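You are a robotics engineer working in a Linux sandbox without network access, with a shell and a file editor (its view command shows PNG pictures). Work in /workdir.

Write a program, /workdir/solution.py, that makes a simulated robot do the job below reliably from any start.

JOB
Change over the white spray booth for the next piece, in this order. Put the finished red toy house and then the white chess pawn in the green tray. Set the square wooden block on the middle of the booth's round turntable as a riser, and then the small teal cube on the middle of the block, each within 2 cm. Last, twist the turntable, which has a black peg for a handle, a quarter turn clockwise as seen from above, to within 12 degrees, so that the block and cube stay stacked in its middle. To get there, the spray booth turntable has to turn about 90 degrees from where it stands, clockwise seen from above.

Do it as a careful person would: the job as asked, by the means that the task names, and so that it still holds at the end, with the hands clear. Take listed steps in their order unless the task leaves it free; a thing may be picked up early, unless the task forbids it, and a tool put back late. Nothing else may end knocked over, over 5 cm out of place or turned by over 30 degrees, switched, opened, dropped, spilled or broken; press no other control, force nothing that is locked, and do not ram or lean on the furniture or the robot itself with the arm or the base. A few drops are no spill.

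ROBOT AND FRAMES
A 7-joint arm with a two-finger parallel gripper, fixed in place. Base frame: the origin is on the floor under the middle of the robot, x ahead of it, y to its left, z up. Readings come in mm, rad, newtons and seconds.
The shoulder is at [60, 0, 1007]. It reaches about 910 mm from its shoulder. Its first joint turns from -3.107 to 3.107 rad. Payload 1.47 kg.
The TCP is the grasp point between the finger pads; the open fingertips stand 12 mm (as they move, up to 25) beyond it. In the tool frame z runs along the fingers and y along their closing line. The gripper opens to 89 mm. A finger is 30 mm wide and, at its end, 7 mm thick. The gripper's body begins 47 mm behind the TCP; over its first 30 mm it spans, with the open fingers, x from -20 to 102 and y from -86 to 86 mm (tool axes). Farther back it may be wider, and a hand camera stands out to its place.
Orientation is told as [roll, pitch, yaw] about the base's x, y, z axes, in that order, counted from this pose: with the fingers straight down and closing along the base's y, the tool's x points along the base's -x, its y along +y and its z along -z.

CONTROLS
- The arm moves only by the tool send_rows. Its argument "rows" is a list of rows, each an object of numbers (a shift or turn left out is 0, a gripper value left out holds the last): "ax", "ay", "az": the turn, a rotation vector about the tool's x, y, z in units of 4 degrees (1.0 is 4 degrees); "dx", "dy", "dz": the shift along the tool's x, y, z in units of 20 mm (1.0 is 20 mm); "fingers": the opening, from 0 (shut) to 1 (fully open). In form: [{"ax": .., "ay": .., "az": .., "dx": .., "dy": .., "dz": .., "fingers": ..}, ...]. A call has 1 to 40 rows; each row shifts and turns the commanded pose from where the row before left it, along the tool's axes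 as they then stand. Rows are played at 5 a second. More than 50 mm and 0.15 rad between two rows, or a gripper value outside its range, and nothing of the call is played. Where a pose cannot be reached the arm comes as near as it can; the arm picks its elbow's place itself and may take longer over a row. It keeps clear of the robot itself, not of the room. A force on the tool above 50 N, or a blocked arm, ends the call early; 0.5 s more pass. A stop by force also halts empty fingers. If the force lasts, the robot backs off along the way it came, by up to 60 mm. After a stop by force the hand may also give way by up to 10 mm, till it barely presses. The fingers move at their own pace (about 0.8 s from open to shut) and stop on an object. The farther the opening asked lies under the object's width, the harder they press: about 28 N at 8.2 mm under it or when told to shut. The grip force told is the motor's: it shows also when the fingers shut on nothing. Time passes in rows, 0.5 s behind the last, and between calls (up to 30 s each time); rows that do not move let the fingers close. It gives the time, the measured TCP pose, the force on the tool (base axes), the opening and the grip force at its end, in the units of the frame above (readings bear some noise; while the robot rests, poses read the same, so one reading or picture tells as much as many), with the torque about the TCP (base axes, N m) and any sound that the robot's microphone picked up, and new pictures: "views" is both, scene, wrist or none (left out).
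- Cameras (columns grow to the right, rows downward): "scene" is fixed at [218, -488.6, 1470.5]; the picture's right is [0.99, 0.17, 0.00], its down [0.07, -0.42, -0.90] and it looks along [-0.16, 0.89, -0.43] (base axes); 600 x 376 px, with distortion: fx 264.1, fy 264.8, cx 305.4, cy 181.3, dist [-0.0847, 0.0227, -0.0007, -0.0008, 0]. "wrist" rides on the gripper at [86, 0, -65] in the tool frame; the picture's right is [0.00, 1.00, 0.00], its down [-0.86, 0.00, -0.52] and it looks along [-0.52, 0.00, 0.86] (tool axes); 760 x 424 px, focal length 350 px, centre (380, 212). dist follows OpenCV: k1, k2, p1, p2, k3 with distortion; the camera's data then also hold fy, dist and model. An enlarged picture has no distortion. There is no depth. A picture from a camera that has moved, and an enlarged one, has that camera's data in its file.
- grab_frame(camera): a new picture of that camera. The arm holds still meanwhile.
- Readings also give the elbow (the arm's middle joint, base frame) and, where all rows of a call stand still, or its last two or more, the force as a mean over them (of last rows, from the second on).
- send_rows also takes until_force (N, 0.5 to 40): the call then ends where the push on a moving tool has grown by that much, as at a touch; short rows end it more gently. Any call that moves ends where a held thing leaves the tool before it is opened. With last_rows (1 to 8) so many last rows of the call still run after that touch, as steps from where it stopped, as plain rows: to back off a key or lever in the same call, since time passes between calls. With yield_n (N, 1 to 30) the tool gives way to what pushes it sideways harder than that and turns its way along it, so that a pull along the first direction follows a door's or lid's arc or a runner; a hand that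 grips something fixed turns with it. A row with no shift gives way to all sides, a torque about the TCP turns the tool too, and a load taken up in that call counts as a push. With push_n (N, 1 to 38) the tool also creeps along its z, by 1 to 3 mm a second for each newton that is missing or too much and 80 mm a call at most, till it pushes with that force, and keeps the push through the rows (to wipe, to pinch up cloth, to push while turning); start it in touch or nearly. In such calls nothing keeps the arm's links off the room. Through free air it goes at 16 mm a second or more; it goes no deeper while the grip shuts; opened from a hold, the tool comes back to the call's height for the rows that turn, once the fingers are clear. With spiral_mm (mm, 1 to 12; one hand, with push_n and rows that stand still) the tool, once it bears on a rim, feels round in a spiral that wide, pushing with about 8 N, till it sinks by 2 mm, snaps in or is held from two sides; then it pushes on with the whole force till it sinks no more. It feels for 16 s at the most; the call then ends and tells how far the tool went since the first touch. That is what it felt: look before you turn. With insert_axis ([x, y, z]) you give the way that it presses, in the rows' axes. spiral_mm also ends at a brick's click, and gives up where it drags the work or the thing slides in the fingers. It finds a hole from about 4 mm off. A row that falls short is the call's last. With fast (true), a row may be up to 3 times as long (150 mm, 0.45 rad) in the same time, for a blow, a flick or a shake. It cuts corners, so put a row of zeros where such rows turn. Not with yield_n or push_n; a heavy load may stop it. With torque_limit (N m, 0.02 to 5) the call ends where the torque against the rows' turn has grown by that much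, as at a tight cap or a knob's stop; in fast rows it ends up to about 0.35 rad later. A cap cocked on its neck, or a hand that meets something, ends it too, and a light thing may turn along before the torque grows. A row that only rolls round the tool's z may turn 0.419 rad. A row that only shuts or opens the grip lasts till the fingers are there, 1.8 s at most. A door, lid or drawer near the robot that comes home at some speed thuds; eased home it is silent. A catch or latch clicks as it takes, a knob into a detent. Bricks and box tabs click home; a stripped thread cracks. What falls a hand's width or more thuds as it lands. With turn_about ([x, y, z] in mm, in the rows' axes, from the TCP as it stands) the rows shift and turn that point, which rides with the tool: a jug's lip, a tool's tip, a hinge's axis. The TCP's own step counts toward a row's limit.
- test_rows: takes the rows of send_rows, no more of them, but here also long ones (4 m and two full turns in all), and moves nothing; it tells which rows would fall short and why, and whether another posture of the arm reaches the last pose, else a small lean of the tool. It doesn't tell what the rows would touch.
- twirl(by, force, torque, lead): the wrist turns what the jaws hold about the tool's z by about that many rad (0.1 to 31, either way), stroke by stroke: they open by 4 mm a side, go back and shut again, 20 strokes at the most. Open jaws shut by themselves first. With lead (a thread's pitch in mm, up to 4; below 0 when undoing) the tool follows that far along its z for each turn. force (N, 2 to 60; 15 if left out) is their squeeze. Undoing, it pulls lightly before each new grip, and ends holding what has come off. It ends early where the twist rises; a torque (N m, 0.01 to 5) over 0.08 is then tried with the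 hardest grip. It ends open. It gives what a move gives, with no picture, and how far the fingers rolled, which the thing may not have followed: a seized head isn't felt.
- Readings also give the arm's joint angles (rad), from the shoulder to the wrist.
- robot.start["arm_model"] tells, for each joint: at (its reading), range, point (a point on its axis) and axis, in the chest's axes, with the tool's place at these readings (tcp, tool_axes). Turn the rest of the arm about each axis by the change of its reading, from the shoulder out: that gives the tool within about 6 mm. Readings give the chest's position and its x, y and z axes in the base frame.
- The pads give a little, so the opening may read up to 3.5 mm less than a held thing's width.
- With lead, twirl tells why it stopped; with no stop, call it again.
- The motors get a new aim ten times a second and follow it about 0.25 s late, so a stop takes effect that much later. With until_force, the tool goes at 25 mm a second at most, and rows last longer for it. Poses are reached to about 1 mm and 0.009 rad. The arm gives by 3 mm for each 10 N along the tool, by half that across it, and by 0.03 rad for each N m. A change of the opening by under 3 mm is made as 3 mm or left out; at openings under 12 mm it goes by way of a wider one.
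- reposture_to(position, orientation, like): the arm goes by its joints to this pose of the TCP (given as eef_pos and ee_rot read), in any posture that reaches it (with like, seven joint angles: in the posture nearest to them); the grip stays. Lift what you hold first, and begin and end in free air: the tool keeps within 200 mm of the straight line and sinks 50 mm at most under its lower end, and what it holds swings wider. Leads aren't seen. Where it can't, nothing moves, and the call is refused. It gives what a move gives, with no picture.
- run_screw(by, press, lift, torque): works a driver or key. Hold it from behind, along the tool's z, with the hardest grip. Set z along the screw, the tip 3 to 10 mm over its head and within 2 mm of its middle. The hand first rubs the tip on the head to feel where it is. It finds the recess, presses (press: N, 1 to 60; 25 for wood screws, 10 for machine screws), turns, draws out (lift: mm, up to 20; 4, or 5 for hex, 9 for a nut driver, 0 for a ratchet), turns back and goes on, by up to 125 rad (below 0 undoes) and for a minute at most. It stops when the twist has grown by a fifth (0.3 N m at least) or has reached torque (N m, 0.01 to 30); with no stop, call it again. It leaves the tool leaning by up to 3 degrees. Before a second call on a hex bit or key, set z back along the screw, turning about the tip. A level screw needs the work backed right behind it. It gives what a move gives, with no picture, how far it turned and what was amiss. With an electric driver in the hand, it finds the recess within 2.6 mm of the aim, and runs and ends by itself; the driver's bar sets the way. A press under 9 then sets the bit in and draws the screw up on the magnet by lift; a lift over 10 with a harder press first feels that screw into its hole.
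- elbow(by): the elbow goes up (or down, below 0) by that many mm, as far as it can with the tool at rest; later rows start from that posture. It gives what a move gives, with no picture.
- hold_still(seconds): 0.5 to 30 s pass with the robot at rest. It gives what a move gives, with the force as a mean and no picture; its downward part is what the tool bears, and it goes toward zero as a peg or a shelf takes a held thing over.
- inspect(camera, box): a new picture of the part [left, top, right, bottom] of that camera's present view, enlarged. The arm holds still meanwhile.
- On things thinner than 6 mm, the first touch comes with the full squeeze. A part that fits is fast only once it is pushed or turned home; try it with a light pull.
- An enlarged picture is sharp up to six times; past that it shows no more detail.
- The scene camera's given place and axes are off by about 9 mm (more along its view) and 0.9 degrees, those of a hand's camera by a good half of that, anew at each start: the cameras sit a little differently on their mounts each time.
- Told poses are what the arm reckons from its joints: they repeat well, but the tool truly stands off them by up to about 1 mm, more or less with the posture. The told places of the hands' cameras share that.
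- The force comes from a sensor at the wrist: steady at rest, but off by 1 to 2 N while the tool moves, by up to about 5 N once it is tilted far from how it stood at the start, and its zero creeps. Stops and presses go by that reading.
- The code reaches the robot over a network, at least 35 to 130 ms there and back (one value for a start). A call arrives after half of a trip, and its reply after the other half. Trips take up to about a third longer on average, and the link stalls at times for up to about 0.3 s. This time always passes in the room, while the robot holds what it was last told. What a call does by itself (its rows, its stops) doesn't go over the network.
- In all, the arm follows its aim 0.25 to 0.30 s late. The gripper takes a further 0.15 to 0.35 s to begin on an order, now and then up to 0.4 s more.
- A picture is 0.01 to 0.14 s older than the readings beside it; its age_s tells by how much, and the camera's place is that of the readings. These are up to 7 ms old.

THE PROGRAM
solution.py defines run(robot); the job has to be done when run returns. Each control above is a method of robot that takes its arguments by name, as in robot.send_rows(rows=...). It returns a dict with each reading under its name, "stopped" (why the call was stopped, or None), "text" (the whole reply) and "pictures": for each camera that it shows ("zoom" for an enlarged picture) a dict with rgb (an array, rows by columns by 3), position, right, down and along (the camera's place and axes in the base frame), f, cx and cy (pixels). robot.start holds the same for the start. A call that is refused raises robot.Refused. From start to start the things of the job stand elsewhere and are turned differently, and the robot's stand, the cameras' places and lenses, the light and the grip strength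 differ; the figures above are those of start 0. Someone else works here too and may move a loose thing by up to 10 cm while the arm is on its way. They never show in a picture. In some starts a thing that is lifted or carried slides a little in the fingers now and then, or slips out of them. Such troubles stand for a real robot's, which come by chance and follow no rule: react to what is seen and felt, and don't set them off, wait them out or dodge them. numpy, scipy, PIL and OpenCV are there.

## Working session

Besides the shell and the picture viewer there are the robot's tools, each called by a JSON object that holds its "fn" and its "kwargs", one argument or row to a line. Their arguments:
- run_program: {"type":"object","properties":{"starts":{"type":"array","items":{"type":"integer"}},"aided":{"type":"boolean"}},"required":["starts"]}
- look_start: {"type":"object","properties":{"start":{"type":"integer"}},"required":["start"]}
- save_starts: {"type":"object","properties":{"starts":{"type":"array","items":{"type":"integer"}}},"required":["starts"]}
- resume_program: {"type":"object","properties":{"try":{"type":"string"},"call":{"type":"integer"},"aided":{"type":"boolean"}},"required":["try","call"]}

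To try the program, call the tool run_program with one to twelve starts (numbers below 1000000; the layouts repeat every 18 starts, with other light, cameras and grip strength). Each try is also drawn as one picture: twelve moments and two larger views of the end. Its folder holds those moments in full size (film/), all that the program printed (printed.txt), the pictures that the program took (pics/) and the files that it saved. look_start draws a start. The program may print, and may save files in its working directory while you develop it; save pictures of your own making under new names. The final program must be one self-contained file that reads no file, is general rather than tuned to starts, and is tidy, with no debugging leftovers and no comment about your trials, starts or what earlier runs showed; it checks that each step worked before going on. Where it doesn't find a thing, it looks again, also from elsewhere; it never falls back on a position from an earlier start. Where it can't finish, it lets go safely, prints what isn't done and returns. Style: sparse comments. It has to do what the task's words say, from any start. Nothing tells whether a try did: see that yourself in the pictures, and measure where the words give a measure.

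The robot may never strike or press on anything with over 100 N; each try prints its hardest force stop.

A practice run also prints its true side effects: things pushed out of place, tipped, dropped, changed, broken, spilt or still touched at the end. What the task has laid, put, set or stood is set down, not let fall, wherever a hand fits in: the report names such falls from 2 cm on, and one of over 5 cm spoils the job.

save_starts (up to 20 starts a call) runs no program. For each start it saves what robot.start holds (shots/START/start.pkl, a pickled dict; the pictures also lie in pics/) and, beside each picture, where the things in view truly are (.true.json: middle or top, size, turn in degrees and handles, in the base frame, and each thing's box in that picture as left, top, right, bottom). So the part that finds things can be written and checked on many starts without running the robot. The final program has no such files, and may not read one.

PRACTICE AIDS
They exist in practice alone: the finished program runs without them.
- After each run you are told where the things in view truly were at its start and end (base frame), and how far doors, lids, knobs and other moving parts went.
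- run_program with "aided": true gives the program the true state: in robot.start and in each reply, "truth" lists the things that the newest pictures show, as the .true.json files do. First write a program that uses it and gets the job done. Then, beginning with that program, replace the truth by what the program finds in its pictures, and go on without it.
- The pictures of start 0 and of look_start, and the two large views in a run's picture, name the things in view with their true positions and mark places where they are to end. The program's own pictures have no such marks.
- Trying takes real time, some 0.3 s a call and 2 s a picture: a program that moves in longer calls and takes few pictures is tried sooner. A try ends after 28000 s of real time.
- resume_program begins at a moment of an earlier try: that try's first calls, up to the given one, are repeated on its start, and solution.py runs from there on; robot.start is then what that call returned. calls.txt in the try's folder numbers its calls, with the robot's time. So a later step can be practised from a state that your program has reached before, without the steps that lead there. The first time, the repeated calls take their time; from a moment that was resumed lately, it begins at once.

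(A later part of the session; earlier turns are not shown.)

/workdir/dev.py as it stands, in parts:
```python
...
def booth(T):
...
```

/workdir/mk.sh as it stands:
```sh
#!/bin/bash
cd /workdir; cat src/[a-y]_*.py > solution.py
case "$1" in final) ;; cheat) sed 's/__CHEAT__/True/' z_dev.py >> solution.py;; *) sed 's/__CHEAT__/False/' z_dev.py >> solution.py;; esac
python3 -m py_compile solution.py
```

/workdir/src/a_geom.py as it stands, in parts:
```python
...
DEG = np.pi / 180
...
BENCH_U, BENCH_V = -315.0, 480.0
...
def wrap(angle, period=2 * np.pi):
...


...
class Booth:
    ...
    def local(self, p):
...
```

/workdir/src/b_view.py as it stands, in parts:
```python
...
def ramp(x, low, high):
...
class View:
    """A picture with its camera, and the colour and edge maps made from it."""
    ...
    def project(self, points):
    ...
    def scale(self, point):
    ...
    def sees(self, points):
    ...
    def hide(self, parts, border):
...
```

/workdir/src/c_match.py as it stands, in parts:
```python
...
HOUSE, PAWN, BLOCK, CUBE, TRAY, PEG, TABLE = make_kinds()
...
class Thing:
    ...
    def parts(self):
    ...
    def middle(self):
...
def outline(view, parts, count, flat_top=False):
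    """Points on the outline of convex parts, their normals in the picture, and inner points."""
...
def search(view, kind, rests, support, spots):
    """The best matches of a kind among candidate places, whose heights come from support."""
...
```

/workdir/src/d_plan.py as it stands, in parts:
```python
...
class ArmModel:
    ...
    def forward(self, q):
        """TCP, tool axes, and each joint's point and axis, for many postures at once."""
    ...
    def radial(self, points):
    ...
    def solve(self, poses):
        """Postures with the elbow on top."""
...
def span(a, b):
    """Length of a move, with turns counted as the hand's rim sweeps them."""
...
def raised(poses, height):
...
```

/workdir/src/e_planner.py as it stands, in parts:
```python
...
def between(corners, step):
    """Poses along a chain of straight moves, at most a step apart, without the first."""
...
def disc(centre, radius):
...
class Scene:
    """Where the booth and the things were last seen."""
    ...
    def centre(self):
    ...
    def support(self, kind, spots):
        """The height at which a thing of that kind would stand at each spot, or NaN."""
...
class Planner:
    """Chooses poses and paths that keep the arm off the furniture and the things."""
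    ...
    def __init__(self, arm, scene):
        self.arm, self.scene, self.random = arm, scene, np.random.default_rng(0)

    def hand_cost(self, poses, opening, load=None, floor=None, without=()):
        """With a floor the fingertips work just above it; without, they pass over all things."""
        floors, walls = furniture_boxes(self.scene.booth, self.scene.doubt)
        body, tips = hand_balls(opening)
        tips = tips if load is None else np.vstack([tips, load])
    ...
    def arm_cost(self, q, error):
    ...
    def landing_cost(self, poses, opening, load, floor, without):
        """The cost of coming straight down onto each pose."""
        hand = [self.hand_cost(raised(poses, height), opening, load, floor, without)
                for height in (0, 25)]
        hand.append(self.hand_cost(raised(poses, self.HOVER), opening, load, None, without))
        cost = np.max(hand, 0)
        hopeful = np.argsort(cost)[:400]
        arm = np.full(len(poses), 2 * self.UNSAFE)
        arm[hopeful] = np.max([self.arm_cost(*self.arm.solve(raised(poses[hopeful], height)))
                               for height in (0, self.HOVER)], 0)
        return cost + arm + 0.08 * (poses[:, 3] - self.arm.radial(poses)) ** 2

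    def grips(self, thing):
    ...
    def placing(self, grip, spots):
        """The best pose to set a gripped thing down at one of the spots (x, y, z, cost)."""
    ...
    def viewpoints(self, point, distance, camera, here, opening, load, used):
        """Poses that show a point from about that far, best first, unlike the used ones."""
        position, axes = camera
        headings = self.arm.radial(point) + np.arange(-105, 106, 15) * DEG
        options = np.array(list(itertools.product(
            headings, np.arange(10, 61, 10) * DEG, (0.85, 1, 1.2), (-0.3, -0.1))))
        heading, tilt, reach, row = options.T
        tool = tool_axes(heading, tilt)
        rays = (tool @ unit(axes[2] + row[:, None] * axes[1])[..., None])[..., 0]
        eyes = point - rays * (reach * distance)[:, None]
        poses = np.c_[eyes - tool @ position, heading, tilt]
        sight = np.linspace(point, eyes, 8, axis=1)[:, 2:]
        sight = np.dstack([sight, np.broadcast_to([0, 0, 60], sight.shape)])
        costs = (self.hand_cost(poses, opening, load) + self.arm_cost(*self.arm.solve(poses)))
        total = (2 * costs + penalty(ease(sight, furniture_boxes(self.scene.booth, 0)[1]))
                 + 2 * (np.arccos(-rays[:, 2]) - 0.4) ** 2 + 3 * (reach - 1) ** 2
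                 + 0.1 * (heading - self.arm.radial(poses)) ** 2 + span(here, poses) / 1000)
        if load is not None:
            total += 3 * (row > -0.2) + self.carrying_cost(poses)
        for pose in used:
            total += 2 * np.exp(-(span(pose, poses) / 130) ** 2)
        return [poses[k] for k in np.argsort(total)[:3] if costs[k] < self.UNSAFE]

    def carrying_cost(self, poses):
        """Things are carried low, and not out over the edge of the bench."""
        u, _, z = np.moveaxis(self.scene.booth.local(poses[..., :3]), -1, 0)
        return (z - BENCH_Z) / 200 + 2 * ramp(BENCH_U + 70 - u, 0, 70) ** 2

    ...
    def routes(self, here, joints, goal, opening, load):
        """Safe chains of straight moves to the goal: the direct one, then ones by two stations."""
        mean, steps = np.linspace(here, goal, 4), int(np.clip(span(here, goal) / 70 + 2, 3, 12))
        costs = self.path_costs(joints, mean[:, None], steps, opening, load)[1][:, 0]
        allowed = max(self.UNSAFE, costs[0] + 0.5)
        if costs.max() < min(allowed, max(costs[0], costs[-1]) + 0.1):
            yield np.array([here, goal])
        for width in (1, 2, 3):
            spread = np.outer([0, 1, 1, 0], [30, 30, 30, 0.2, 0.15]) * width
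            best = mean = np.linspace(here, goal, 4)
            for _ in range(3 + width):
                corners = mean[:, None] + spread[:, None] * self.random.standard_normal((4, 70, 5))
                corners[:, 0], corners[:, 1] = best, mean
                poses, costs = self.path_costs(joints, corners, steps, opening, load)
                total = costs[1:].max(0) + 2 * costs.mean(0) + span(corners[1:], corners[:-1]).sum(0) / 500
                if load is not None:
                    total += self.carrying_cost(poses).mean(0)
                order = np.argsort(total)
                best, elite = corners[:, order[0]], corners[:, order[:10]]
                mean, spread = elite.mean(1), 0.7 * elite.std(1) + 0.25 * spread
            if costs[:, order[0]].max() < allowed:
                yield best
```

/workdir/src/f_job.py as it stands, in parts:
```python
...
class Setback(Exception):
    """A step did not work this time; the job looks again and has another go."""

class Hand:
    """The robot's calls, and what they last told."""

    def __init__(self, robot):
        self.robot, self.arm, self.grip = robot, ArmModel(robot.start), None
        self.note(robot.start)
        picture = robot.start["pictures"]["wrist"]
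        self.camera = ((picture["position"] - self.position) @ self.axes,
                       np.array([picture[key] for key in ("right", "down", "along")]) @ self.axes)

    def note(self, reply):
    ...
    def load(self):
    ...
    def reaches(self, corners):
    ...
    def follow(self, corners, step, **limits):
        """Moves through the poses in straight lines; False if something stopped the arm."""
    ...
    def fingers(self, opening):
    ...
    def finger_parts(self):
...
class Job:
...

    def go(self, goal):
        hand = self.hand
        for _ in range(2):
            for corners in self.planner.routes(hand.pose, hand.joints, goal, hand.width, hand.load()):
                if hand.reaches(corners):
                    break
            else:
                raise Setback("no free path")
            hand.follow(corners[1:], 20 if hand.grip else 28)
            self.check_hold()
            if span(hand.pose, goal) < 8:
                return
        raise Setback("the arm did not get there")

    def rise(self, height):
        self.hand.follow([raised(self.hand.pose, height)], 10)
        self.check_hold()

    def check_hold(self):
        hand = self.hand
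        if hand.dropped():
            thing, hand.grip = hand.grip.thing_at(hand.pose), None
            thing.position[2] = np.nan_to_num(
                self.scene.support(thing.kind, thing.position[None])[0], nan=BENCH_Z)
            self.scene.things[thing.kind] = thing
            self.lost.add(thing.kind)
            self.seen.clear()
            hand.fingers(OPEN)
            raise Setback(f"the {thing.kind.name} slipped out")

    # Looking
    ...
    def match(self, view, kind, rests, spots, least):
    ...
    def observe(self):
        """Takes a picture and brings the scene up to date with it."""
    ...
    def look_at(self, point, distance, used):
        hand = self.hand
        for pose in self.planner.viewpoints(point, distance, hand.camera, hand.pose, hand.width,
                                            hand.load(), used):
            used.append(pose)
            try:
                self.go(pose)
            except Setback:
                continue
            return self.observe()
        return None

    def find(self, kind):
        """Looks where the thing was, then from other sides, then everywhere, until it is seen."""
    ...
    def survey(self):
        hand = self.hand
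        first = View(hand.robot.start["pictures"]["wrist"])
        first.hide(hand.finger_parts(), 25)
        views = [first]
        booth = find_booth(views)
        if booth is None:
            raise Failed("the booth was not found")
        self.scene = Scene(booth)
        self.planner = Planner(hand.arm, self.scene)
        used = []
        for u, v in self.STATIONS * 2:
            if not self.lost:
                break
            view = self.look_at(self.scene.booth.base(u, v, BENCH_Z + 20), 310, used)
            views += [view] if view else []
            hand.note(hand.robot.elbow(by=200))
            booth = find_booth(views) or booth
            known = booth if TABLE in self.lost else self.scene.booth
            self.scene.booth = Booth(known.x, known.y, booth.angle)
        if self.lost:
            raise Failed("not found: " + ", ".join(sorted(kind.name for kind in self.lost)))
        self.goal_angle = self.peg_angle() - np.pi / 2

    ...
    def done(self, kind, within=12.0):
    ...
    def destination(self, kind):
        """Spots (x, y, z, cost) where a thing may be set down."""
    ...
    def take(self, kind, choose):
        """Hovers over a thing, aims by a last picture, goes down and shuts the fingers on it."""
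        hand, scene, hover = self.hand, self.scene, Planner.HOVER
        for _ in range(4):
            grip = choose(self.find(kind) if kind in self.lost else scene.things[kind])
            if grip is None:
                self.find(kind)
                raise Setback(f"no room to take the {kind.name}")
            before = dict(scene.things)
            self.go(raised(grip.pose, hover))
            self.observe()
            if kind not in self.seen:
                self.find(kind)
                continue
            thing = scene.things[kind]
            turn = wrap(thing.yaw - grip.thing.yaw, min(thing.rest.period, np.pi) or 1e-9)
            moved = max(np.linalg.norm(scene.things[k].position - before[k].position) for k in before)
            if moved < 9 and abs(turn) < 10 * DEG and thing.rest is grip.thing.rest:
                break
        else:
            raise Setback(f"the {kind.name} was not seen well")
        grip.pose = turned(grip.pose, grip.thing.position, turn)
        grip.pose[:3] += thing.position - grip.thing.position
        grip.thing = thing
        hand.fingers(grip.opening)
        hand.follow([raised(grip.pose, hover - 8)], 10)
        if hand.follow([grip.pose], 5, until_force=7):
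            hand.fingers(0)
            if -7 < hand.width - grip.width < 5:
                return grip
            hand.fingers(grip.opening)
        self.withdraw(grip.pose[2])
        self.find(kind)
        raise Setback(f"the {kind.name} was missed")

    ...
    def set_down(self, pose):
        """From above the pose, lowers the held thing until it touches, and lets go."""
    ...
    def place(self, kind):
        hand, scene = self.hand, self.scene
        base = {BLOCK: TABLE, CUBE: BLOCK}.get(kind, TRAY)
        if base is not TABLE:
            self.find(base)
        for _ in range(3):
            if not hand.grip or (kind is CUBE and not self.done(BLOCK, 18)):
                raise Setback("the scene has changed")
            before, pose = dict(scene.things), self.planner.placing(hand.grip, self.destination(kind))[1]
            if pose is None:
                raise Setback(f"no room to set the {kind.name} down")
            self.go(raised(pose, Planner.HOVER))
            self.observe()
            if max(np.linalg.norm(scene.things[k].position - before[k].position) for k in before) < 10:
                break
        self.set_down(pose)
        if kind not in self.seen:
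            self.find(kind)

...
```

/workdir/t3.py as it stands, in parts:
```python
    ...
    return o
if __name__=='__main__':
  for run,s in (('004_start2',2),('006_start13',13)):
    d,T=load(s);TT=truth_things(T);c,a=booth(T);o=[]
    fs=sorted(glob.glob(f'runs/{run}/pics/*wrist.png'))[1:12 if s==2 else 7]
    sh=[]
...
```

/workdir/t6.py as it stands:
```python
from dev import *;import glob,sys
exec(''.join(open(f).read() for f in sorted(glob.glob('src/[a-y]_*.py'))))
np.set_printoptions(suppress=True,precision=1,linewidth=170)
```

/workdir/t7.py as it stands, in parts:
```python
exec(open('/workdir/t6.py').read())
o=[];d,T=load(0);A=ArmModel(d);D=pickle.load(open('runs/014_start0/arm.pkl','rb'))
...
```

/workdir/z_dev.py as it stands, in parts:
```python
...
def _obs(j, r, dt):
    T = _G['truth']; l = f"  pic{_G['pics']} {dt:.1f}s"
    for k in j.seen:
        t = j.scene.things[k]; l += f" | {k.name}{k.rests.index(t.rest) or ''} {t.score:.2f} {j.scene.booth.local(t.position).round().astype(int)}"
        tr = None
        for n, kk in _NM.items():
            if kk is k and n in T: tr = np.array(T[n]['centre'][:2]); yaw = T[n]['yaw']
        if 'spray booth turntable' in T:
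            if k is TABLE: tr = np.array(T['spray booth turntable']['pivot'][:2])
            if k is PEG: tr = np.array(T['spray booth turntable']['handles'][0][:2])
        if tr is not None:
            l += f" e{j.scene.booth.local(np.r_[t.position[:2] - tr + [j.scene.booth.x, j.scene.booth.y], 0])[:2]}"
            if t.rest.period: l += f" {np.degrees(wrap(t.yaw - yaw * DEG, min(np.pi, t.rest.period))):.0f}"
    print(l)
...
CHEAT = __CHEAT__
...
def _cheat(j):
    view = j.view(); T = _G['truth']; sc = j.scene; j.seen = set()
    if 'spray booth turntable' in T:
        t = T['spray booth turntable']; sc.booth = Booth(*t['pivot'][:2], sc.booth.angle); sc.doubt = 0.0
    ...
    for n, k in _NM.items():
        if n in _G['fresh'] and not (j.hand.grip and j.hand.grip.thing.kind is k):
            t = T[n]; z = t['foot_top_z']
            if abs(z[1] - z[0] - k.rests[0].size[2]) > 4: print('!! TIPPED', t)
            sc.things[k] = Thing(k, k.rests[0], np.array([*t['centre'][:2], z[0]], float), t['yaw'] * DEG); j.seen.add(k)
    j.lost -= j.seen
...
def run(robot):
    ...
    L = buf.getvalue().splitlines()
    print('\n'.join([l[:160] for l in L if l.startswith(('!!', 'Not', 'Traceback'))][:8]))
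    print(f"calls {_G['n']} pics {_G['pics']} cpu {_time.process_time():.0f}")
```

View /workdir/a.png

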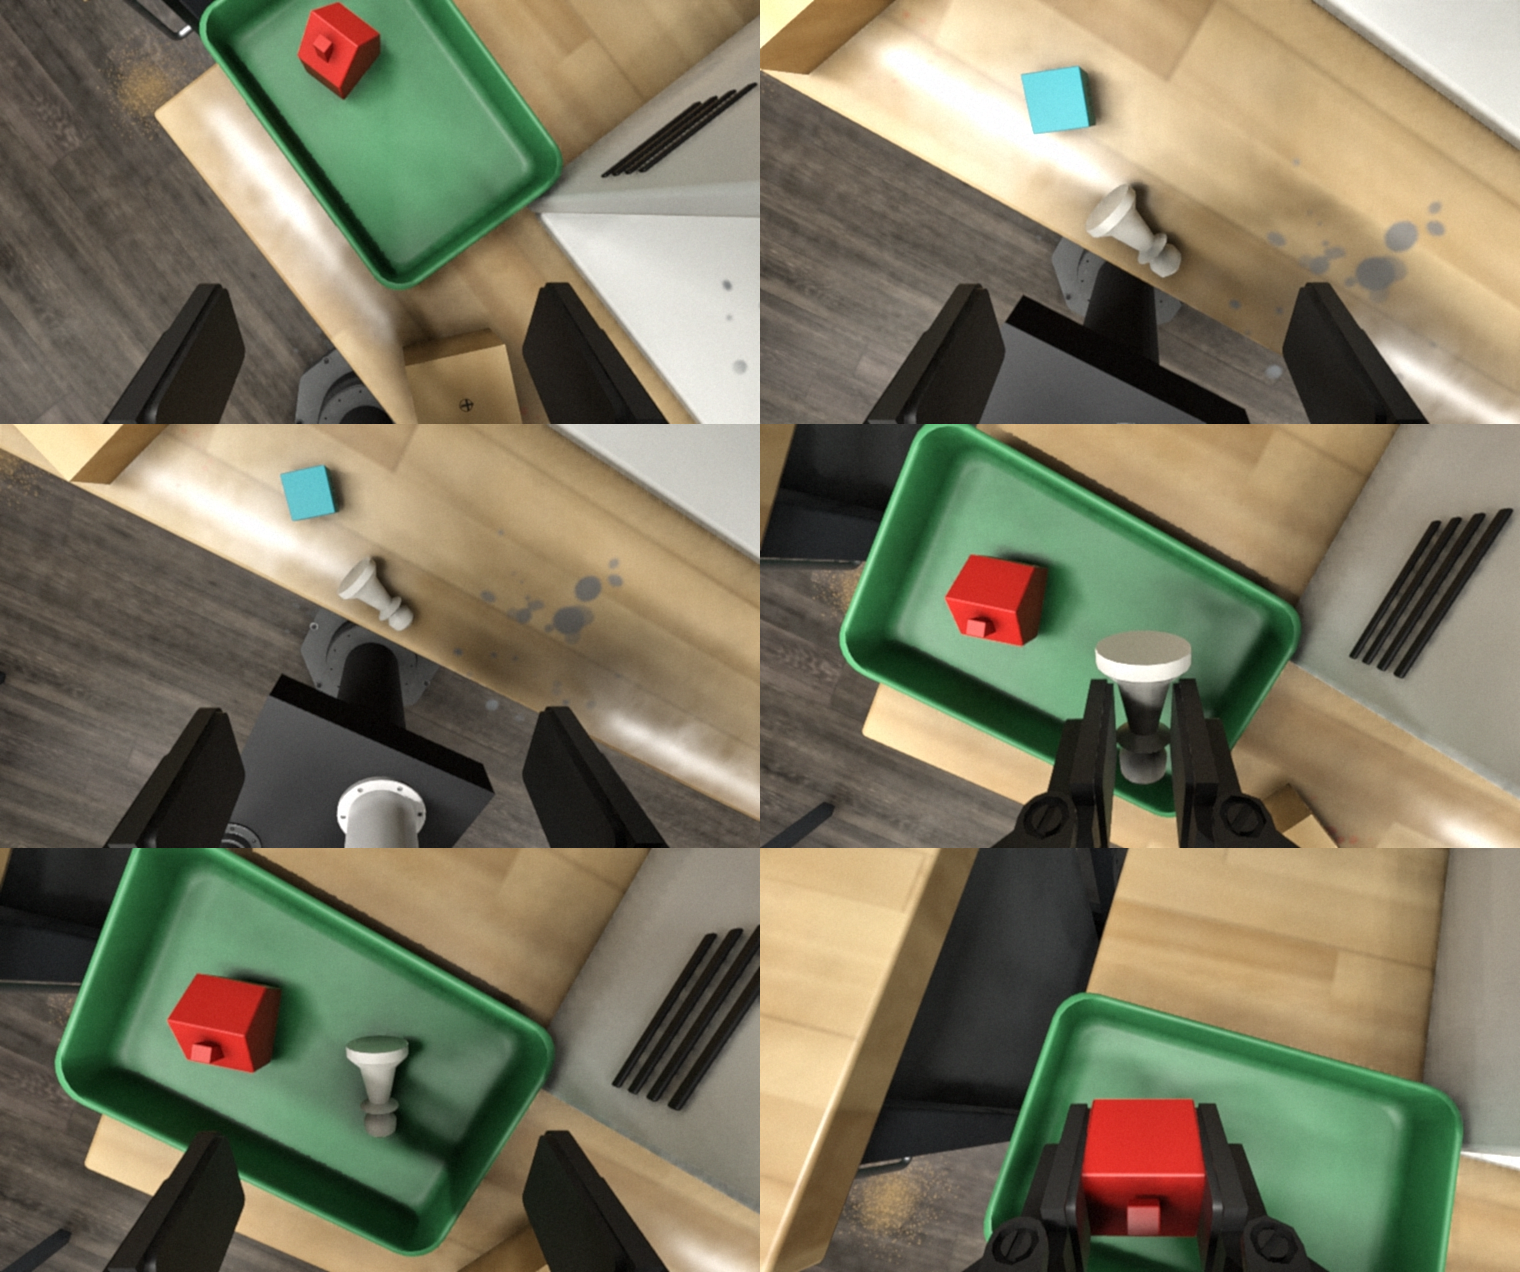

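```bash
cd /workdir && python3 - <<'EOF'
p='src/f_job.py'; s=open(p).read()
def rep(a,b):
    global s
    assert s.count(a)==1,(s.count(a),a); s=s.replace(a,b)
rep('''class Hand:
''','''class Blocked(Setback):
    pass


class Hand:
''')
a=s.index("    def go(self, goal):"); b=s.index("    def rise(self")
s=s[:a]+'''    def go(self, goal):
        hand, planner = self.hand, self.planner
        for _ in range(2):
            self.lift_elbow()
            routes = planner.routes(hand.pose, hand.joints, goal, hand.width, hand.load())
            corners = next((corners for corners in routes if hand.reaches(corners)), None)
            if corners is None:
                break
            arrived = hand.follow(corners[1:], 18 if hand.grip else 28)
            self.check_hold()
            if not arrived:
                path = between(corners, 10)
                hand.follow([path[max(np.argmin(span(hand.pose, path)) - 5, 0)]], 10)
                self.check_hold()
                break
            if span(hand.pose, goal) < 8:
                return
        planner.shunned.append(goal)
        raise Blocked("the way was not free")

    def lift_elbow(self):
        """The elbow drifts aside as the arm moves, whereas poses are chosen with it on top."""
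        hand = self.hand
        top, error = hand.arm.solve(hand.pose[None])
        heights = hand.arm.forward(np.vstack([top, hand.joints]))[2][:, 3, 2]
        if heights[0] - heights[1] > 10 and self.planner.arm_cost(top, error)[0] < Planner.UNSAFE:
            hand.note(hand.robot.elbow(by=float(heights[0] - heights[1])))
            self.check_hold()

'''+s[b:]
rep('''            except Setback:
                continue
            return self.observe()''','''            except Blocked:
                continue
            return self.observe()''')
rep("            hand.note(hand.robot.elbow(by=200))\n","")
rep('''        hand.fingers(grip.opening)
        hand.follow([raised(grip.pose, hover - 8)], 10)
''','''        self.lift_elbow()
        hand.fingers(grip.opening)
        hand.follow([raised(grip.pose, hover - 8)], 10)
''')
rep('''        hand = self.hand
        clear = hand.follow(''','''        hand = self.hand
        self.lift_elbow()
        clear = hand.follow(''')
a=s.index("        if base is not TABLE:\n            self.find(base)"); b=s.index("        self.set_down(pose)")
s=s[:a]+'''        for _ in range(4):
            if kind is CUBE and not self.done(BLOCK, 18):
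                raise Setback("the block is off the middle")
            pose = self.planner.placing(hand.grip, self.destination(kind))[1]
            if pose is None:
                raise Setback(f"no room to set the {kind.name} down")
            before = dict(scene.things)
            self.go(raised(pose, Planner.HOVER))
            self.observe()
            if base is not TABLE and base not in self.seen:
                self.find(base)
                self.go(raised(pose, Planner.HOVER))
            if max(np.linalg.norm(scene.things[k].position - before[k].position) for k in before) < 10:
                break
'''+s[b:]
open(p,'w').write(s)

p='src/e_planner.py'; s=open(p).read()
rep('''        self.arm, self.scene, self.random = arm, scene, np.random.default_rng(0)
''','''        self.arm, self.scene, self.random = arm, scene, np.random.default_rng(0)
        self.shunned = []

    def nearness(self, poses, others):
        return sum(np.exp(-(span(other, poses) / 130) ** 2) for other in others)
''')
rep('''        return cost + arm + 0.08 * (poses[:, 3] - self.arm.radial(poses)) ** 2
''','''        return (cost + arm + 0.08 * (poses[:, 3] - self.arm.radial(poses)) ** 2
                + self.nearness(raised(poses, self.HOVER), self.shunned))
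''')
rep('''        for pose in used:
            total += 2 * np.exp(-(span(pose, poses) / 130) ** 2)
''','''        total += 2 * self.nearness(poses, used + self.shunned)
''')
rep('''        """Things are carried low, and not out over the edge of the bench."""''','''        """Things are carried low and well in from the edge of the bench."""''')
rep("2 * ramp(BENCH_U + 70 - u, 0, 70) ** 2","3 * (np.maximum(BENCH_U + 200 - u, 0) / 200) ** 2")
rep('''        if costs.max() < min(allowed, max(costs[0], costs[-1]) + 0.1):''','''        direct = load is None or span(here, goal) < 150
        if direct and costs.max() < min(allowed, max(costs[0], costs[-1]) + 0.1):''')
open(p,'w').write(s)

p='z_dev.py'; s=open(p).read()
rep('''            if abs(z[1] - z[0] - k.rests[0].size[2]) > 4: print('!! TIPPED', t)
''','''            if t.get('tilt', 0) > 8 and not (k is CUBE and abs(wrap(t['tilt'], 90)) < 8):
                print('!! TIPPED', t); m = j.match(view, k, k.rests, disc(np.array(t['centre']), 16), 0.3)
                if m: sc.things[k] = m; j.seen.add(k)
                continue
''')
rep("    for k in j.seen:\n","    for k in j.seen:\n        if CHEAT: l += ' ' + k.name; continue\n")
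rep("print('\\n'.join([l[:160] for l in L if l.startswith(('!!', 'Not', 'Traceback'))][:8]))","print('; '.join([l[3:70].replace('SETBACK', '') for l in L if l.startswith(('!!', 'Not', 'Traceback'))][:8]))")
open(p,'w').write(s)
EOF
./mk.sh cheat
```

```text
(no output)
```

{"fn": "run_program", "kwargs": {
  "starts": [1,2,3,4,6,10],
  "aided": true
}}

```text
start 1: the program ran to its end; ended at 191 s after 122 calls; force stops 0; side effects: none; picture: runs/015_start1/film.png
truly, at the start (base frame, mm): toy house middle [576.0, -391.0, 952.0], turned -43.0 degrees; green tray middle [805.0, -34.0, 917.0], turned -151.0 degrees; chess pawn middle [503.0, -252.0, 925.0], turned -13.0 degrees; wooden block middle [620.0, 19.0, 915.0], turned 51.0 degrees; spray booth turntable top top [608.0, -396.0, 930.0], turned -135.0 degrees; test cube middle [543.0, -89.0, 912.0], turned 31.0 degrees; spray booth turntable middle [607.0, -397.0, 923.0], turned to -0.0 degrees (shut 0.0, open 360.0); spray booth fan switch middle [328.0, -426.0, 1327.0], turned to -0.0 degrees (shut 0.0, open 50.0); primer sprayer trigger middle [279.0, -499.0, 1066.0], turned to -0.0 degrees (shut 0.0, open 20.0); primer sprayer middle [258.0, -520.0, 1006.0], turned -135.0 degrees
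truly, at the end (base frame, mm): toy house middle [789.0, -44.0, 926.0], turned -53.0 degrees; green tray middle [805.0, -34.0, 917.0], turned -151.0 degrees; chess pawn middle [839.0, -14.0, 929.0], turned -71.0 degrees; wooden block middle [608.0, -395.0, 945.0], turned 6.0 degrees; spray booth turntable top top [608.0, -396.0, 930.0], turned 135.0 degrees; test cube middle [607.0, -394.0, 972.0], turned -96.0 degrees; spray booth turntable middle [607.0, -395.0, 923.0], turned to -89.6 degrees (shut 0.0, open 360.0); primer sprayer middle [258.0, -520.0, 1006.0], turned -135.0 degrees; spray booth fan switch middle [328.0, -426.0, 1327.0], turned to -0.0 degrees (shut 0.0, open 50.0); primed drawer middle [627.0, -203.0, 719.0], slid to 0.0 (shut 0.0, open 380.0)
truly, parts that move: spray booth turntable turns from 0 (shut) to 360 (open) degrees: -0 at the start, -89.7 to 0.1 on the way, -89.6 at the end; spray booth fan switch turns from 0 (shut) to 50 (open) degrees: -0 at the start, -0 to -0 on the way, -0 at the end; primer sprayer trigger turns from 0 (shut) to 20 (open) degrees: -0 at the start, -0 to -0 on the way, -0 at the end; primed drawer slides from 0 (shut) to 380 (open) mm: 0 at the start, 0 to 0 on the way, 0 at the end; moulds drawer slides from 0 (shut) to 380 (open) mm: 0 at the start, 0 to 0 on the way, 0 at the end
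 go the way was not free
calls 122 pics 19 cpu 6

start 2: the program ran to its end; ended at 199 s after 124 calls; force stops 0; side effects: none; picture: runs/015_start2/film.png
truly, at the start (base frame, mm): toy house middle [463.0, 505.0, 952.0], turned -60.0 degrees; green tray middle [44.0, 754.0, 917.0], turned 29.0 degrees; chess pawn middle [224.0, 457.0, 925.0], turned 47.0 degrees; wooden block middle [85.0, 535.0, 915.0], turned 156.0 degrees; spray booth turntable top top [431.0, 573.0, 930.0], turned -45.0 degrees; test cube middle [158.0, 501.0, 912.0], turned 145.0 degrees; spray booth turntable middle [432.0, 572.0, 923.0], turned to 0.0 degrees (shut 0.0, open 360.0); spray booth fan switch middle [462.0, 292.0, 1327.0], turned to -0.0 degrees (shut 0.0, open 50.0); primer sprayer trigger middle [578.0, 223.0, 1066.0], turned to -0.0 degrees (shut 0.0, open 20.0); primer sprayer middle [599.0, 202.0, 1006.0], turned -45.0 degrees
truly, at the end (base frame, mm): toy house middle [79.0, 774.0, 926.0], turned -49.0 degrees; green tray middle [44.0, 754.0, 917.0], turned 29.0 degrees; chess pawn middle [9.0, 735.0, 929.0], turned 59.0 degrees; wooden block middle [432.0, 573.0, 945.0], turned 99.0 degrees; spray booth turntable top top [431.0, 573.0, 930.0], turned -136.0 degrees; test cube middle [432.0, 572.0, 972.0], turned -4.0 degrees; spray booth turntable middle [431.0, 572.0, 923.0], turned to -90.8 degrees (shut 0.0, open 360.0); primed drawer middle [239.0, 591.0, 719.0], slid to 0.0 (shut 0.0, open 380.0); spray booth fan switch middle [462.0, 292.0, 1327.0], turned to -0.0 degrees (shut 0.0, open 50.0); primer sprayer trigger middle [578.0, 223.0, 1066.0], turned to -0.0 degrees (shut 0.0, open 20.0); primer sprayer middle [599.0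, 202.0, 1006.0], turned -45.0 degrees
truly, parts that move: spray booth turntable turns from 0 (shut) to 360 (open) degrees: 0 at the start, -90.8 to 0.1 on the way, -90.8 at the end; spray booth fan switch turns from 0 (shut) to 50 (open) degrees: -0 at the start, -0 to -0 on the way, -0 at the end; primer sprayer trigger turns from 0 (shut) to 20 (open) degrees: -0 at the start, -0 to -0 on the way, -0 at the end; primed drawer slides from 0 (shut) to 380 (open) mm: 0 at the start, 0 to 0 on the way, 0 at the end; moulds drawer slides from 0 (shut) to 380 (open) mm: 0 at the start, 0 to 0 on the way, 0 at the end

calls 124 pics 19 cpu 5

start 3: the program ran to its end; ended at 203 s after 129 calls; force stops 0; side effects: none; picture: runs/015_start3/film.png
truly, at the start (base frame, mm): toy house middle [396.0, 591.0, 952.0], turned -112.0 degrees; green tray middle [27.0, 775.0, 917.0], turned 23.0 degrees; chess pawn middle [304.0, 392.0, 925.0], turned 127.0 degrees; wooden block middle [155.0, 647.0, 915.0], turned -32.0 degrees; spray booth turntable top top [431.0, 643.0, 930.0], turned -45.0 degrees; test cube middle [67.0, 605.0, 912.0], turned 158.0 degrees; spray booth turntable middle [432.0, 643.0, 923.0], turned to -0.0 degrees (shut 0.0, open 360.0); spray booth fan switch middle [462.0, 363.0, 1327.0], turned to -0.0 degrees (shut 0.0, open 50.0)
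truly, at the end (base frame, mm): toy house middle [-10.0, 760.0, 926.0], turned -54.0 degrees; green tray middle [27.0, 775.0, 917.0], turned 23.0 degrees; wooden block middle [430.0, 643.0, 945.0], turned -90.0 degrees; spray booth turntable top top [431.0, 643.0, 930.0], turned -134.0 degrees; test cube middle [430.0, 642.0, 972.0], turned 1.0 degrees; spray booth turntable middle [430.0, 643.0, 923.0], turned to -88.8 degrees (shut 0.0, open 360.0); primer sprayer trigger middle [590.0, 259.0, 1066.0], turned to -0.0 degrees (shut 0.0, open 20.0); spray booth fan switch middle [462.0, 363.0, 1327.0], turned to -0.0 degrees (shut 0.0, open 50.0); primer sprayer middle [611.0, 238.0, 1006.0], turned -45.0 degrees; primed drawer middle [239.0, 662.0, 719.0], slid to 0.0 (shut 0.0, open 380.0)
truly, parts that move: spray booth turntable turns from 0 (shut) to 360 (open) degrees: -0 at the start, -88.8 to 1 on the way, -88.8 at the end; spray booth fan switch turns from 0 (shut) to 50 (open) degrees: -0 at the start, -0 to -0 on the way, -0 at the end; primer sprayer trigger turns from 0 (shut) to 20 (open) degrees: -0 at the start, -0 to -0 on the way, -0 at the end; primed drawer slides from 0 (shut) to 380 (open) mm: 0 at the start, 0 to 0 on the way, 0 at the end; moulds drawer slides from 0 (shut) to 380 (open) mm: 0 at the start, 0 to 0 on the way, 0 at the end
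 go the way was not free
calls 129 pics 20 cpu 6

start 4: the program ran to its end; ended at 180 s after 105 calls; force stops 0; side effects: none; picture: runs/015_start4/film.png
truly, at the start (base frame, mm): toy house middle [636.0, 97.0, 952.0], turned -108.0 degrees; green tray middle [432.0, 534.0, 917.0], turned 89.0 degrees; chess pawn middle [403.0, -124.0, 925.0], turned 26.0 degrees; wooden block middle [427.0, 324.0, 915.0], turned -9.0 degrees; spray booth turntable top top [660.0, 150.0, 930.0], turned -90.0 degrees; test cube middle [421.0, 390.0, 912.0], turned 78.0 degrees; spray booth turntable middle [660.0, 149.0, 923.0], turned to 0.0 degrees (shut 0.0, open 360.0); spray booth fan switch middle [483.0, -70.0, 1327.0], turned to -0.0 degrees (shut 0.0, open 50.0); primer sprayer trigger middle [500.0, -232.0, 1066.0], turned to -0.0 degrees (shut 0.0, open 20.0)
truly, at the end (base frame, mm): toy house middle [432.0, 514.0, 926.0], turned -82.0 degrees; green tray middle [432.0, 534.0, 917.0], turned 89.0 degrees; chess pawn middle [432.0, 574.0, 929.0], turned 59.0 degrees; wooden block middle [656.0, 151.0, 945.0], turned -123.0 degrees; spray booth turntable top top [660.0, 150.0, 930.0], turned -179.0 degrees; test cube middle [656.0, 150.0, 972.0], turned -45.0 degrees; spray booth turntable middle [659.0, 150.0, 923.0], turned to -88.8 degrees (shut 0.0, open 360.0); primed drawer middle [537.0, 299.0, 719.0], slid to 0.0 (shut 0.0, open 380.0); spray booth fan switch middle [483.0, -70.0, 1327.0], turned to -0.0 degrees (shut 0.0, open 50.0); primer sprayer trigger middle [500.0, -232.0, 1066.0], turned to -0.0 degrees (shut 0.0, open 20.0)
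truly, parts that move: spray booth turntable turns from 0 (shut) to 360 (open) degrees: 0 at the start, -88.8 to 0.1 on the way, -88.8 at the end; spray booth fan switch turns from 0 (shut) to 50 (open) degrees: -0 at the start, -0 to -0 on the way, -0 at the end; primer sprayer trigger turns from 0 (shut) to 20 (open) degrees: -0 at the start, -0 to -0 on the way, -0 at the end; primed drawer slides from 0 (shut) to 380 (open) mm: 0 at the start, 0 to 0 on the way, 0 at the end; moulds drawer slides from 0 (shut) to 380 (open) mm: 0 at the start, 0 to 0 on the way, 0 at the end

calls 105 pics 16 cpu 5

start 6: the program ran to its end; ended at 196 s after 108 calls; force stops 0; side effects: none; picture: runs/015_start6/film.png
truly, at the start (base frame, mm): toy house middle [604.0, 164.0, 952.0], turned -112.0 degrees; green tray middle [444.0, 489.0, 917.0], turned 58.0 degrees; chess pawn middle [402.0, -191.0, 925.0], turned -16.0 degrees; wooden block middle [393.0, 233.0, 915.0], turned -88.0 degrees; spray booth turntable top top [660.0, 100.0, 930.0], turned -90.0 degrees; test cube middle [403.0, 157.0, 912.0], turned 12.0 degrees; spray booth turntable middle [660.0, 99.0, 923.0], turned to -0.0 degrees (shut 0.0, open 360.0); spray booth fan switch middle [483.0, -120.0, 1327.0], turned to -0.0 degrees (shut 0.0, open 50.0); primer sprayer trigger middle [500.0, -287.0, 1066.0], turned to -0.0 degrees (shut 0.0, open 20.0); primer sprayer middle [500.0, -317.0, 1006.0], turned -90.0 degrees
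truly, at the end (base frame, mm): toy house middle [465.0, 524.0, 926.0], turned -125.0 degrees; green tray middle [444.0, 489.0, 917.0], turned 58.0 degrees; chess pawn middle [422.0, 456.0, 929.0], turned 64.0 degrees; wooden block middle [661.0, 99.0, 945.0], turned -128.0 degrees; spray booth turntable top top [660.0, 100.0, 930.0], turned -180.0 degrees; test cube middle [662.0, 98.0, 972.0], turned -140.0 degrees; spray booth turntable middle [659.0, 100.0, 923.0], turned to -89.9 degrees (shut 0.0, open 360.0); primed drawer middle [537.0, 249.0, 719.0], slid to 0.0 (shut 0.0, open 380.0); spray booth fan switch middle [483.0, -120.0, 1327.0], turned to -0.0 degrees (shut 0.0, open 50.0)
truly, parts that move: spray booth turntable turns from 0 (shut) to 360 (open) degrees: -0 at the start, -89.9 to -0 on the way, -89.9 at the end; spray booth fan switch turns from 0 (shut) to 50 (open) degrees: -0 at the start, -0 to -0 on the way, -0 at the end; primer sprayer trigger turns from 0 (shut) to 20 (open) degrees: -0 at the start, -0 to -0 on the way, -0 at the end; primed drawer slides from 0 (shut) to 380 (open) mm: 0 at the start, 0 to 0 on the way, 0 at the end; moulds drawer slides from 0 (shut) to 380 (open) mm: 0 at the start, 0 to 0 on the way, 0 at the end

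calls 108 pics 16 cpu 5

start 10: the program ran to its end; ended at 179 s after 105 calls; force stops 0; side effects: none; picture: runs/015_start10/film.png
truly, at the start (base frame, mm): toy house middle [590.0, 284.0, 952.0], turned -171.0 degrees; green tray middle [342.0, 528.0, 917.0], turned 63.0 degrees; chess pawn middle [443.0, 257.0, 925.0], turned 179.0 degrees; wooden block middle [327.0, 257.0, 915.0], turned -79.0 degrees; spray booth turntable top top [643.0, 290.0, 930.0], turned -45.0 degrees; test cube middle [378.0, 165.0, 912.0], turned 128.0 degrees; spray booth turntable middle [644.0, 289.0, 923.0], turned to 0.0 degrees (shut 0.0, open 360.0)
truly, at the end (base frame, mm): toy house middle [359.0, 564.0, 926.0], turned 162.0 degrees; green tray middle [342.0, 528.0, 917.0], turned 63.0 degrees; chess pawn middle [323.0, 492.0, 929.0], turned -145.0 degrees; wooden block middle [645.0, 291.0, 945.0], turned -113.0 degrees; spray booth turntable top top [643.0, 290.0, 930.0], turned -136.0 degrees; test cube middle [645.0, 291.0, 972.0], turned 146.0 degrees; spray booth turntable middle [643.0, 289.0, 923.0], turned to -91.1 degrees (shut 0.0, open 360.0); primed drawer middle [451.0, 309.0, 719.0], slid to 0.0 (shut 0.0, open 380.0); primer sprayer trigger middle [749.0, -42.0, 1066.0], turned to -0.0 degrees (shut 0.0, open 20.0); spray booth fan switch middle [674.0, 9.0, 1327.0], turned to -0.0 degrees (shut 0.0, open 50.0); primer sprayer middle [770.0, -63.0, 1006.0], turned -45.0 degrees
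truly, parts that move: spray booth turntable turns from 0 (shut) to 360 (open) degrees: 0 at the start, -91.1 to 0 on the way, -91.1 at the end; primer sprayer trigger turns from 0 (shut) to 20 (open) degrees: -0 at the start, -0 to -0 on the way, -0 at the end; spray booth fan switch turns from 0 (shut) to 50 (open) degrees: -0 at the start, -0 to -0 on the way, -0 at the end; primed drawer slides from 0 (shut) to 380 (open) mm: 0 at the start, 0 to 0 on the way, 0 at the end; moulds drawer slides from 0 (shut) to 380 (open) mm: 0 at the start, 0 to 0 on the way, 0 at the end

calls 105 pics 16 cpu 5
```

```bash
cd /workdir && for s in 1 3; do grep -B7 -A5 "not free" runs/015_start$s/log.txt | cut -c1-330; echo; done; grep -h "test_rows" runs/015*/log.txt | wc -l; grep -h elbow runs/015_start2/log.txt | cut -c1-200
cat > ev.py <<'EOF'
# offline detector evaluation on aided runs
exec(open('/workdir/t6.py').read())
import time
NM={'toy house':HOUSE,'chess pawn':PAWN,'wooden block':BLOCK,'test cube':CUBE,'green tray':TRAY}
KIND={k.name:k for k in (HOUSE,PAWN,BLOCK,CUBE,TRAY,PEG,TABLE)}
def frames(pattern):
    for r in sorted(sum((glob.glob(f'/workdir/runs/{p}') for p in pattern.split(',')),[])):
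        try: D=pickle.load(open(r+'/data.pkl','rb'))
        except Exception: continue
        fs=sorted(glob.glob(r+'/pics/*wrist.png'))[1:]
        for d,f in zip(D,fs):
            d['file']=f;d['run']=r;d['allshifts']=D[-1]['shifts'];yield d
def mkview(d,shift=None):
    P=dict(d['pic'],rgb=cv2.imread(d['file'])[...,::-1].copy())
    sh=np.median(d['allshifts'] or [np.zeros(3)],0) if shift is None else shift
    v=View(P,d['axes']@sh);v.hide([p@d['axes'].T+d['position'] for p in finger_parts(d['width'])],6)
    if d['held']:
        n,r,p,y=d['held'];v.hide(Thing(KIND[n],KIND[n].rests[r],p,y).parts(),18)
    return v
def mkscene(d):
    T=d['truth'];t=T['spray booth turntable'];sc=Scene(Booth(*t['pivot'][:2],round(d['booth'][2]/(np.pi/4))*np.pi/4));sc.doubt=0
    sc.things[TABLE]=Thing(TABLE,TABLE.rests[0],np.array([*t['pivot'][:2],920.]));sc.things[PEG]=Thing(PEG,PEG.rests[0],np.array([*t['handles'][0][:2],930.]))
    for n,k in NM.items():
        if n in T and not (d['held'] and d['held'][0]==k.name):
            t=T[n];tip=t.get('tilt',0)>8 and k is not CUBE
            sc.things[k]=Thing(k,k.rests[int(tip)],np.array([*t['centre'][:2],t['foot_top_z'][0]],float),t['yaw']*DEG)
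    return sc
def draw(im,v,th,col):
    p,n,i=outline(v,th.parts(),150,th.kind.flat_top)
    for q in v.project(p): cv2.circle(im,np.int32(q*16),8,col,-1,cv2.LINE_AA,4)
def crop(d,v,th,text,size=150):
    im=cv2.imread(d['file']);c=v.project(th.middle());r=max(30,v.scale(th.middle())*np.linalg.norm(th.rest.size)*0.75);k=size/2/r
    M=np.array([[k,0,size/2-k*c[0]],[0,k,size/2-k*c[1]]]);o=cv2.warpAffine(im,M,(size,size),flags=cv2.INTER_CUBIC)
    p,n,i=outline(v,th.parts(),60,th.kind.flat_top)
    for q in v.project(p): cv2.circle(o,np.int32((M@[*q,1])*16),10,(255,0,255),-1,cv2.LINE_AA,4)
    cv2.putText(o,text,(2,12),0,.4,(0,0,0),3);cv2.putText(o,text,(2,12),0,.4,(0,255,255),1);return o
def one(d):
    v=mkview(d);sc=mkscene(d);out=[]
    for k in (PEG,TRAY,BLOCK,CUBE,HOUSE,PAWN,TABLE):
        if d['held'] and d['held'][0]==k.name: continue
        t0=time.process_time()
        F=search(v,k,k.rests,lambda at:sc.support(k,at),disc(sc.centre(),620 if k is not TABLE else 150));dt=time.process_time()-t0
        t=sc.things.get(k);vis=v.sees(np.vstack(t.parts())).mean() if t else 0
        near=lambda f:t is not None and np.linalg.norm((f.position-t.position)[:2])<(12 if k is not TRAY else 15) and (k.rests.index(f.rest)>0)==(k.rests.index(t.rest)>0)
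        good=[f for f in F if near(f)];bad=[f for f in F if not near(f)]
        tag=d['run'].split('/')[-1].replace('_start','s')+f":{d['n']}"
        r=dict(kind=k.name,tag=tag,vis=vis,dt=dt,good=good[0].score if good else 0,bad=bad[0].score if bad else 0)
        if good: r['err']=sc.booth.local(good[0].position)-sc.booth.local(t.position);r['yaw']=wrap(good[0].yaw-t.yaw,min(np.pi,t.rest.period) or 1e-9)/DEG;r['gim']=crop(d,v,good[0],f"{tag} {good[0].score:.2f} {np.hypot(*r['err'][:2]):.0f}");r['scale']=v.scale(t.position)
        elif vis>.5: r['gim']=crop(d,v,t,tag+' none')
        if bad: r['bim']=crop(d,v,bad[0],f"{tag} {bad[0].score:.2f}/{r['good']:.2f}");r['bdist']=np.linalg.norm((bad[0].position-t.position)[:2]) if t else 999
        out.append(r)
    return out
if __name__=='__main__':
    from multiprocessing import Pool
    cv2.setNumThreads(1)
    fr=[d for d in frames(sys.argv[1]) if d['booth'] and 'spray booth turntable' in d['truth']]
    with Pool(2) as p: R=sum(p.map(one,fr[::int(sys.argv[2])],4),[])
    pickle.dump(R,open('ev.pkl','wb'))
    for k in KIND:
        r=[x for x in R if x['kind']==k];full=[x for x in r if x['vis']>.99];g=np.array([x['good'] for x in full]);b=np.sort([x['bad'] for x in r])[::-1]
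        e=np.array([np.hypot(*x['err'][:2]) for x in full if 'err' in x]);e2=np.array([np.hypot(*x['err'][:2]) for x in r if 'err' in x and x['vis']<=.99 and x['good']>.45] or [0])
        print(f"{k:9} n={len(full)} good pct0/5/25/50 {np.percentile(g,[0,5,25,50]).round(2).tolist()} bad {b[:8].round(2).tolist()} err 50/90/100 {np.percentile(e,[50,90,100])} partial {np.percentile(e2,[50,90,100])} dt {np.mean([x['dt'] for x in r]):.2f}")
EOF
export OMP_NUM_THREADS=1 OPENBLAS_NUM_THREADS=1; time python3 ev.py '012*,015*' 1
```

```text
  go [-185.   28. 1049.] h-20 t50
   #98 elbow n=0 {'by': 149.00787341005844} t=164.5 z=961.8 w=88.8 F=[0.0, -0.1, -0.2] q=[-0.09, 0.89, -0.19, 1.17, 2.18, -1.25, -1.21] 
   #100 send_rows n=7 {} t=166.5 z=1048.7 w=88.8 F=[-0.7, -0.1, 0.1] q=[0.02, 0.12, -0.11, 1.94, 2.11, -0.87, -1.48] 
  pic16 0.0s peg tray pawn turntable block cube house
TURN -4.9502722342917735
  go [ -98.   -3. 1025.] h-30 t40
   #103 elbow n=0 {'by': 11.36106858747712} t=169.1 z=1048.9 w=88.8 F=[-0.1, -0.5, 0.1] q=[0.02, 0.12, -0.11, 1.93, 2.11, -0.87, -1.48] 
!! SETBACK go the way was not free
TURN -4.9502722342917735
  go [ -98.  -16. 1022.] h45 t55
   #104 elbow n=0 {'by': 11.357340647605724} t=170.8 z=1048.9 w=88.8 F=[0.3, -0.2, 0.0] q=[0.02, 0.12, -0.11, 1.93, 2.11, -0.87, -1.48] 
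   #106 send_rows n=12 {} t=173.9 z=1022.0 w=88.8 F=[0.3, 0.0, 0.3] q=[-0.26, -0.0, -0.51, 2.16, 1.31, 0.64, -1.76] 
  pic17 0.0s peg tray pawn turntable block cube house

  go [-182.   -4. 1049.] h-15 t50
   #105 elbow n=0 {'by': 187.74984692773774} t=173.4 z=985.0 w=88.8 F=[0.4, 0.7, 0.5] q=[1.41, 1.15, -0.1, 0.5, 2.27, -1.31, -1.65] 
   #107 send_rows n=6 {} t=175.3 z=1047.8 w=88.8 F=[0.4, 0.3, 1.0] q=[1.6, 0.32, -0.16, 1.63, 2.24, -0.83, -1.68] 
  pic17 0.0s cube tray house pawn block peg turntable
TURN -18.83890767240145
  go [ -93.  -28. 1025.] h-14 t40
   #110 elbow n=0 {'by': 34.78426920240622} t=177.7 z=1048.2 w=88.8 F=[0.1, 0.2, 0.3] q=[1.6, 0.32, -0.16, 1.63, 2.24, -0.84, -1.68] 
!! SETBACK go the way was not free
TURN -18.83890767240145
  go [ -89.  -39. 1024.] h61 t45
   #111 elbow n=0 {'by': 34.78426920240622} t=179.5 z=1048.2 w=88.8 F=[0.1, 0.3, 0.1] q=[1.6, 0.32, -0.16, 1.63, 2.24, -0.84, -1.68] 
   #113 send_rows n=14 {} t=183.2 z=1023.8 w=88.8 F=[-0.1, 1.5, -0.1] q=[1.23, 0.31, -0.43, 1.73, 1.04, 0.92, -1.56] 
  pic18 0.0s cube tray house pawn block peg turntable

0
   #18 elbow n=0 {'by': 16.959107616432675} t=30.1 z=995.9 w=39.9 F=[0.1, -0.1, -0.2] q=[1.51, 0.86, 0.38, 0.94, -0.98, 1.14, 1.33] 
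   #99 elbow n=0 {'by': 147.82760370020037} t=172.1 z=962.1 w=88.9 F=[0.4, -0.5, 0.2] q=[1.18, 1.05, 0.51, 0.98, 1.68, -1.62, -1.13] 
   #104 elbow n=0 {'by': 14.135463694221471} t=177.1 z=1049.0 w=88.9 F=[0.1, -0.2, 0.1] q=[0.93, 0.16, 0.66, 1.93, 2.0, -0.95, -1.43] 
   #109 elbow n=0 {'by': 76.51199842696224} t=180.9 z=1023.9 w=88.9 F=[0.2, -0.3, 0.2] q=[0.96, 0.63, 0.59, 1.25, 2.09, -1.22, -1.67] 
   #120 elbow n=0 {'by': 89.38518264609297} t=195.8 z=1025.3 w=88.9 F=[0.0, -0.5, -0.1] q=[1.03, 0.7, 0.55, 1.12, 2.08, -1.3, -1.63] 
Still running in the background as job /tmp/bash_jobs.1000/94371affa5dc (pid 2909).
```

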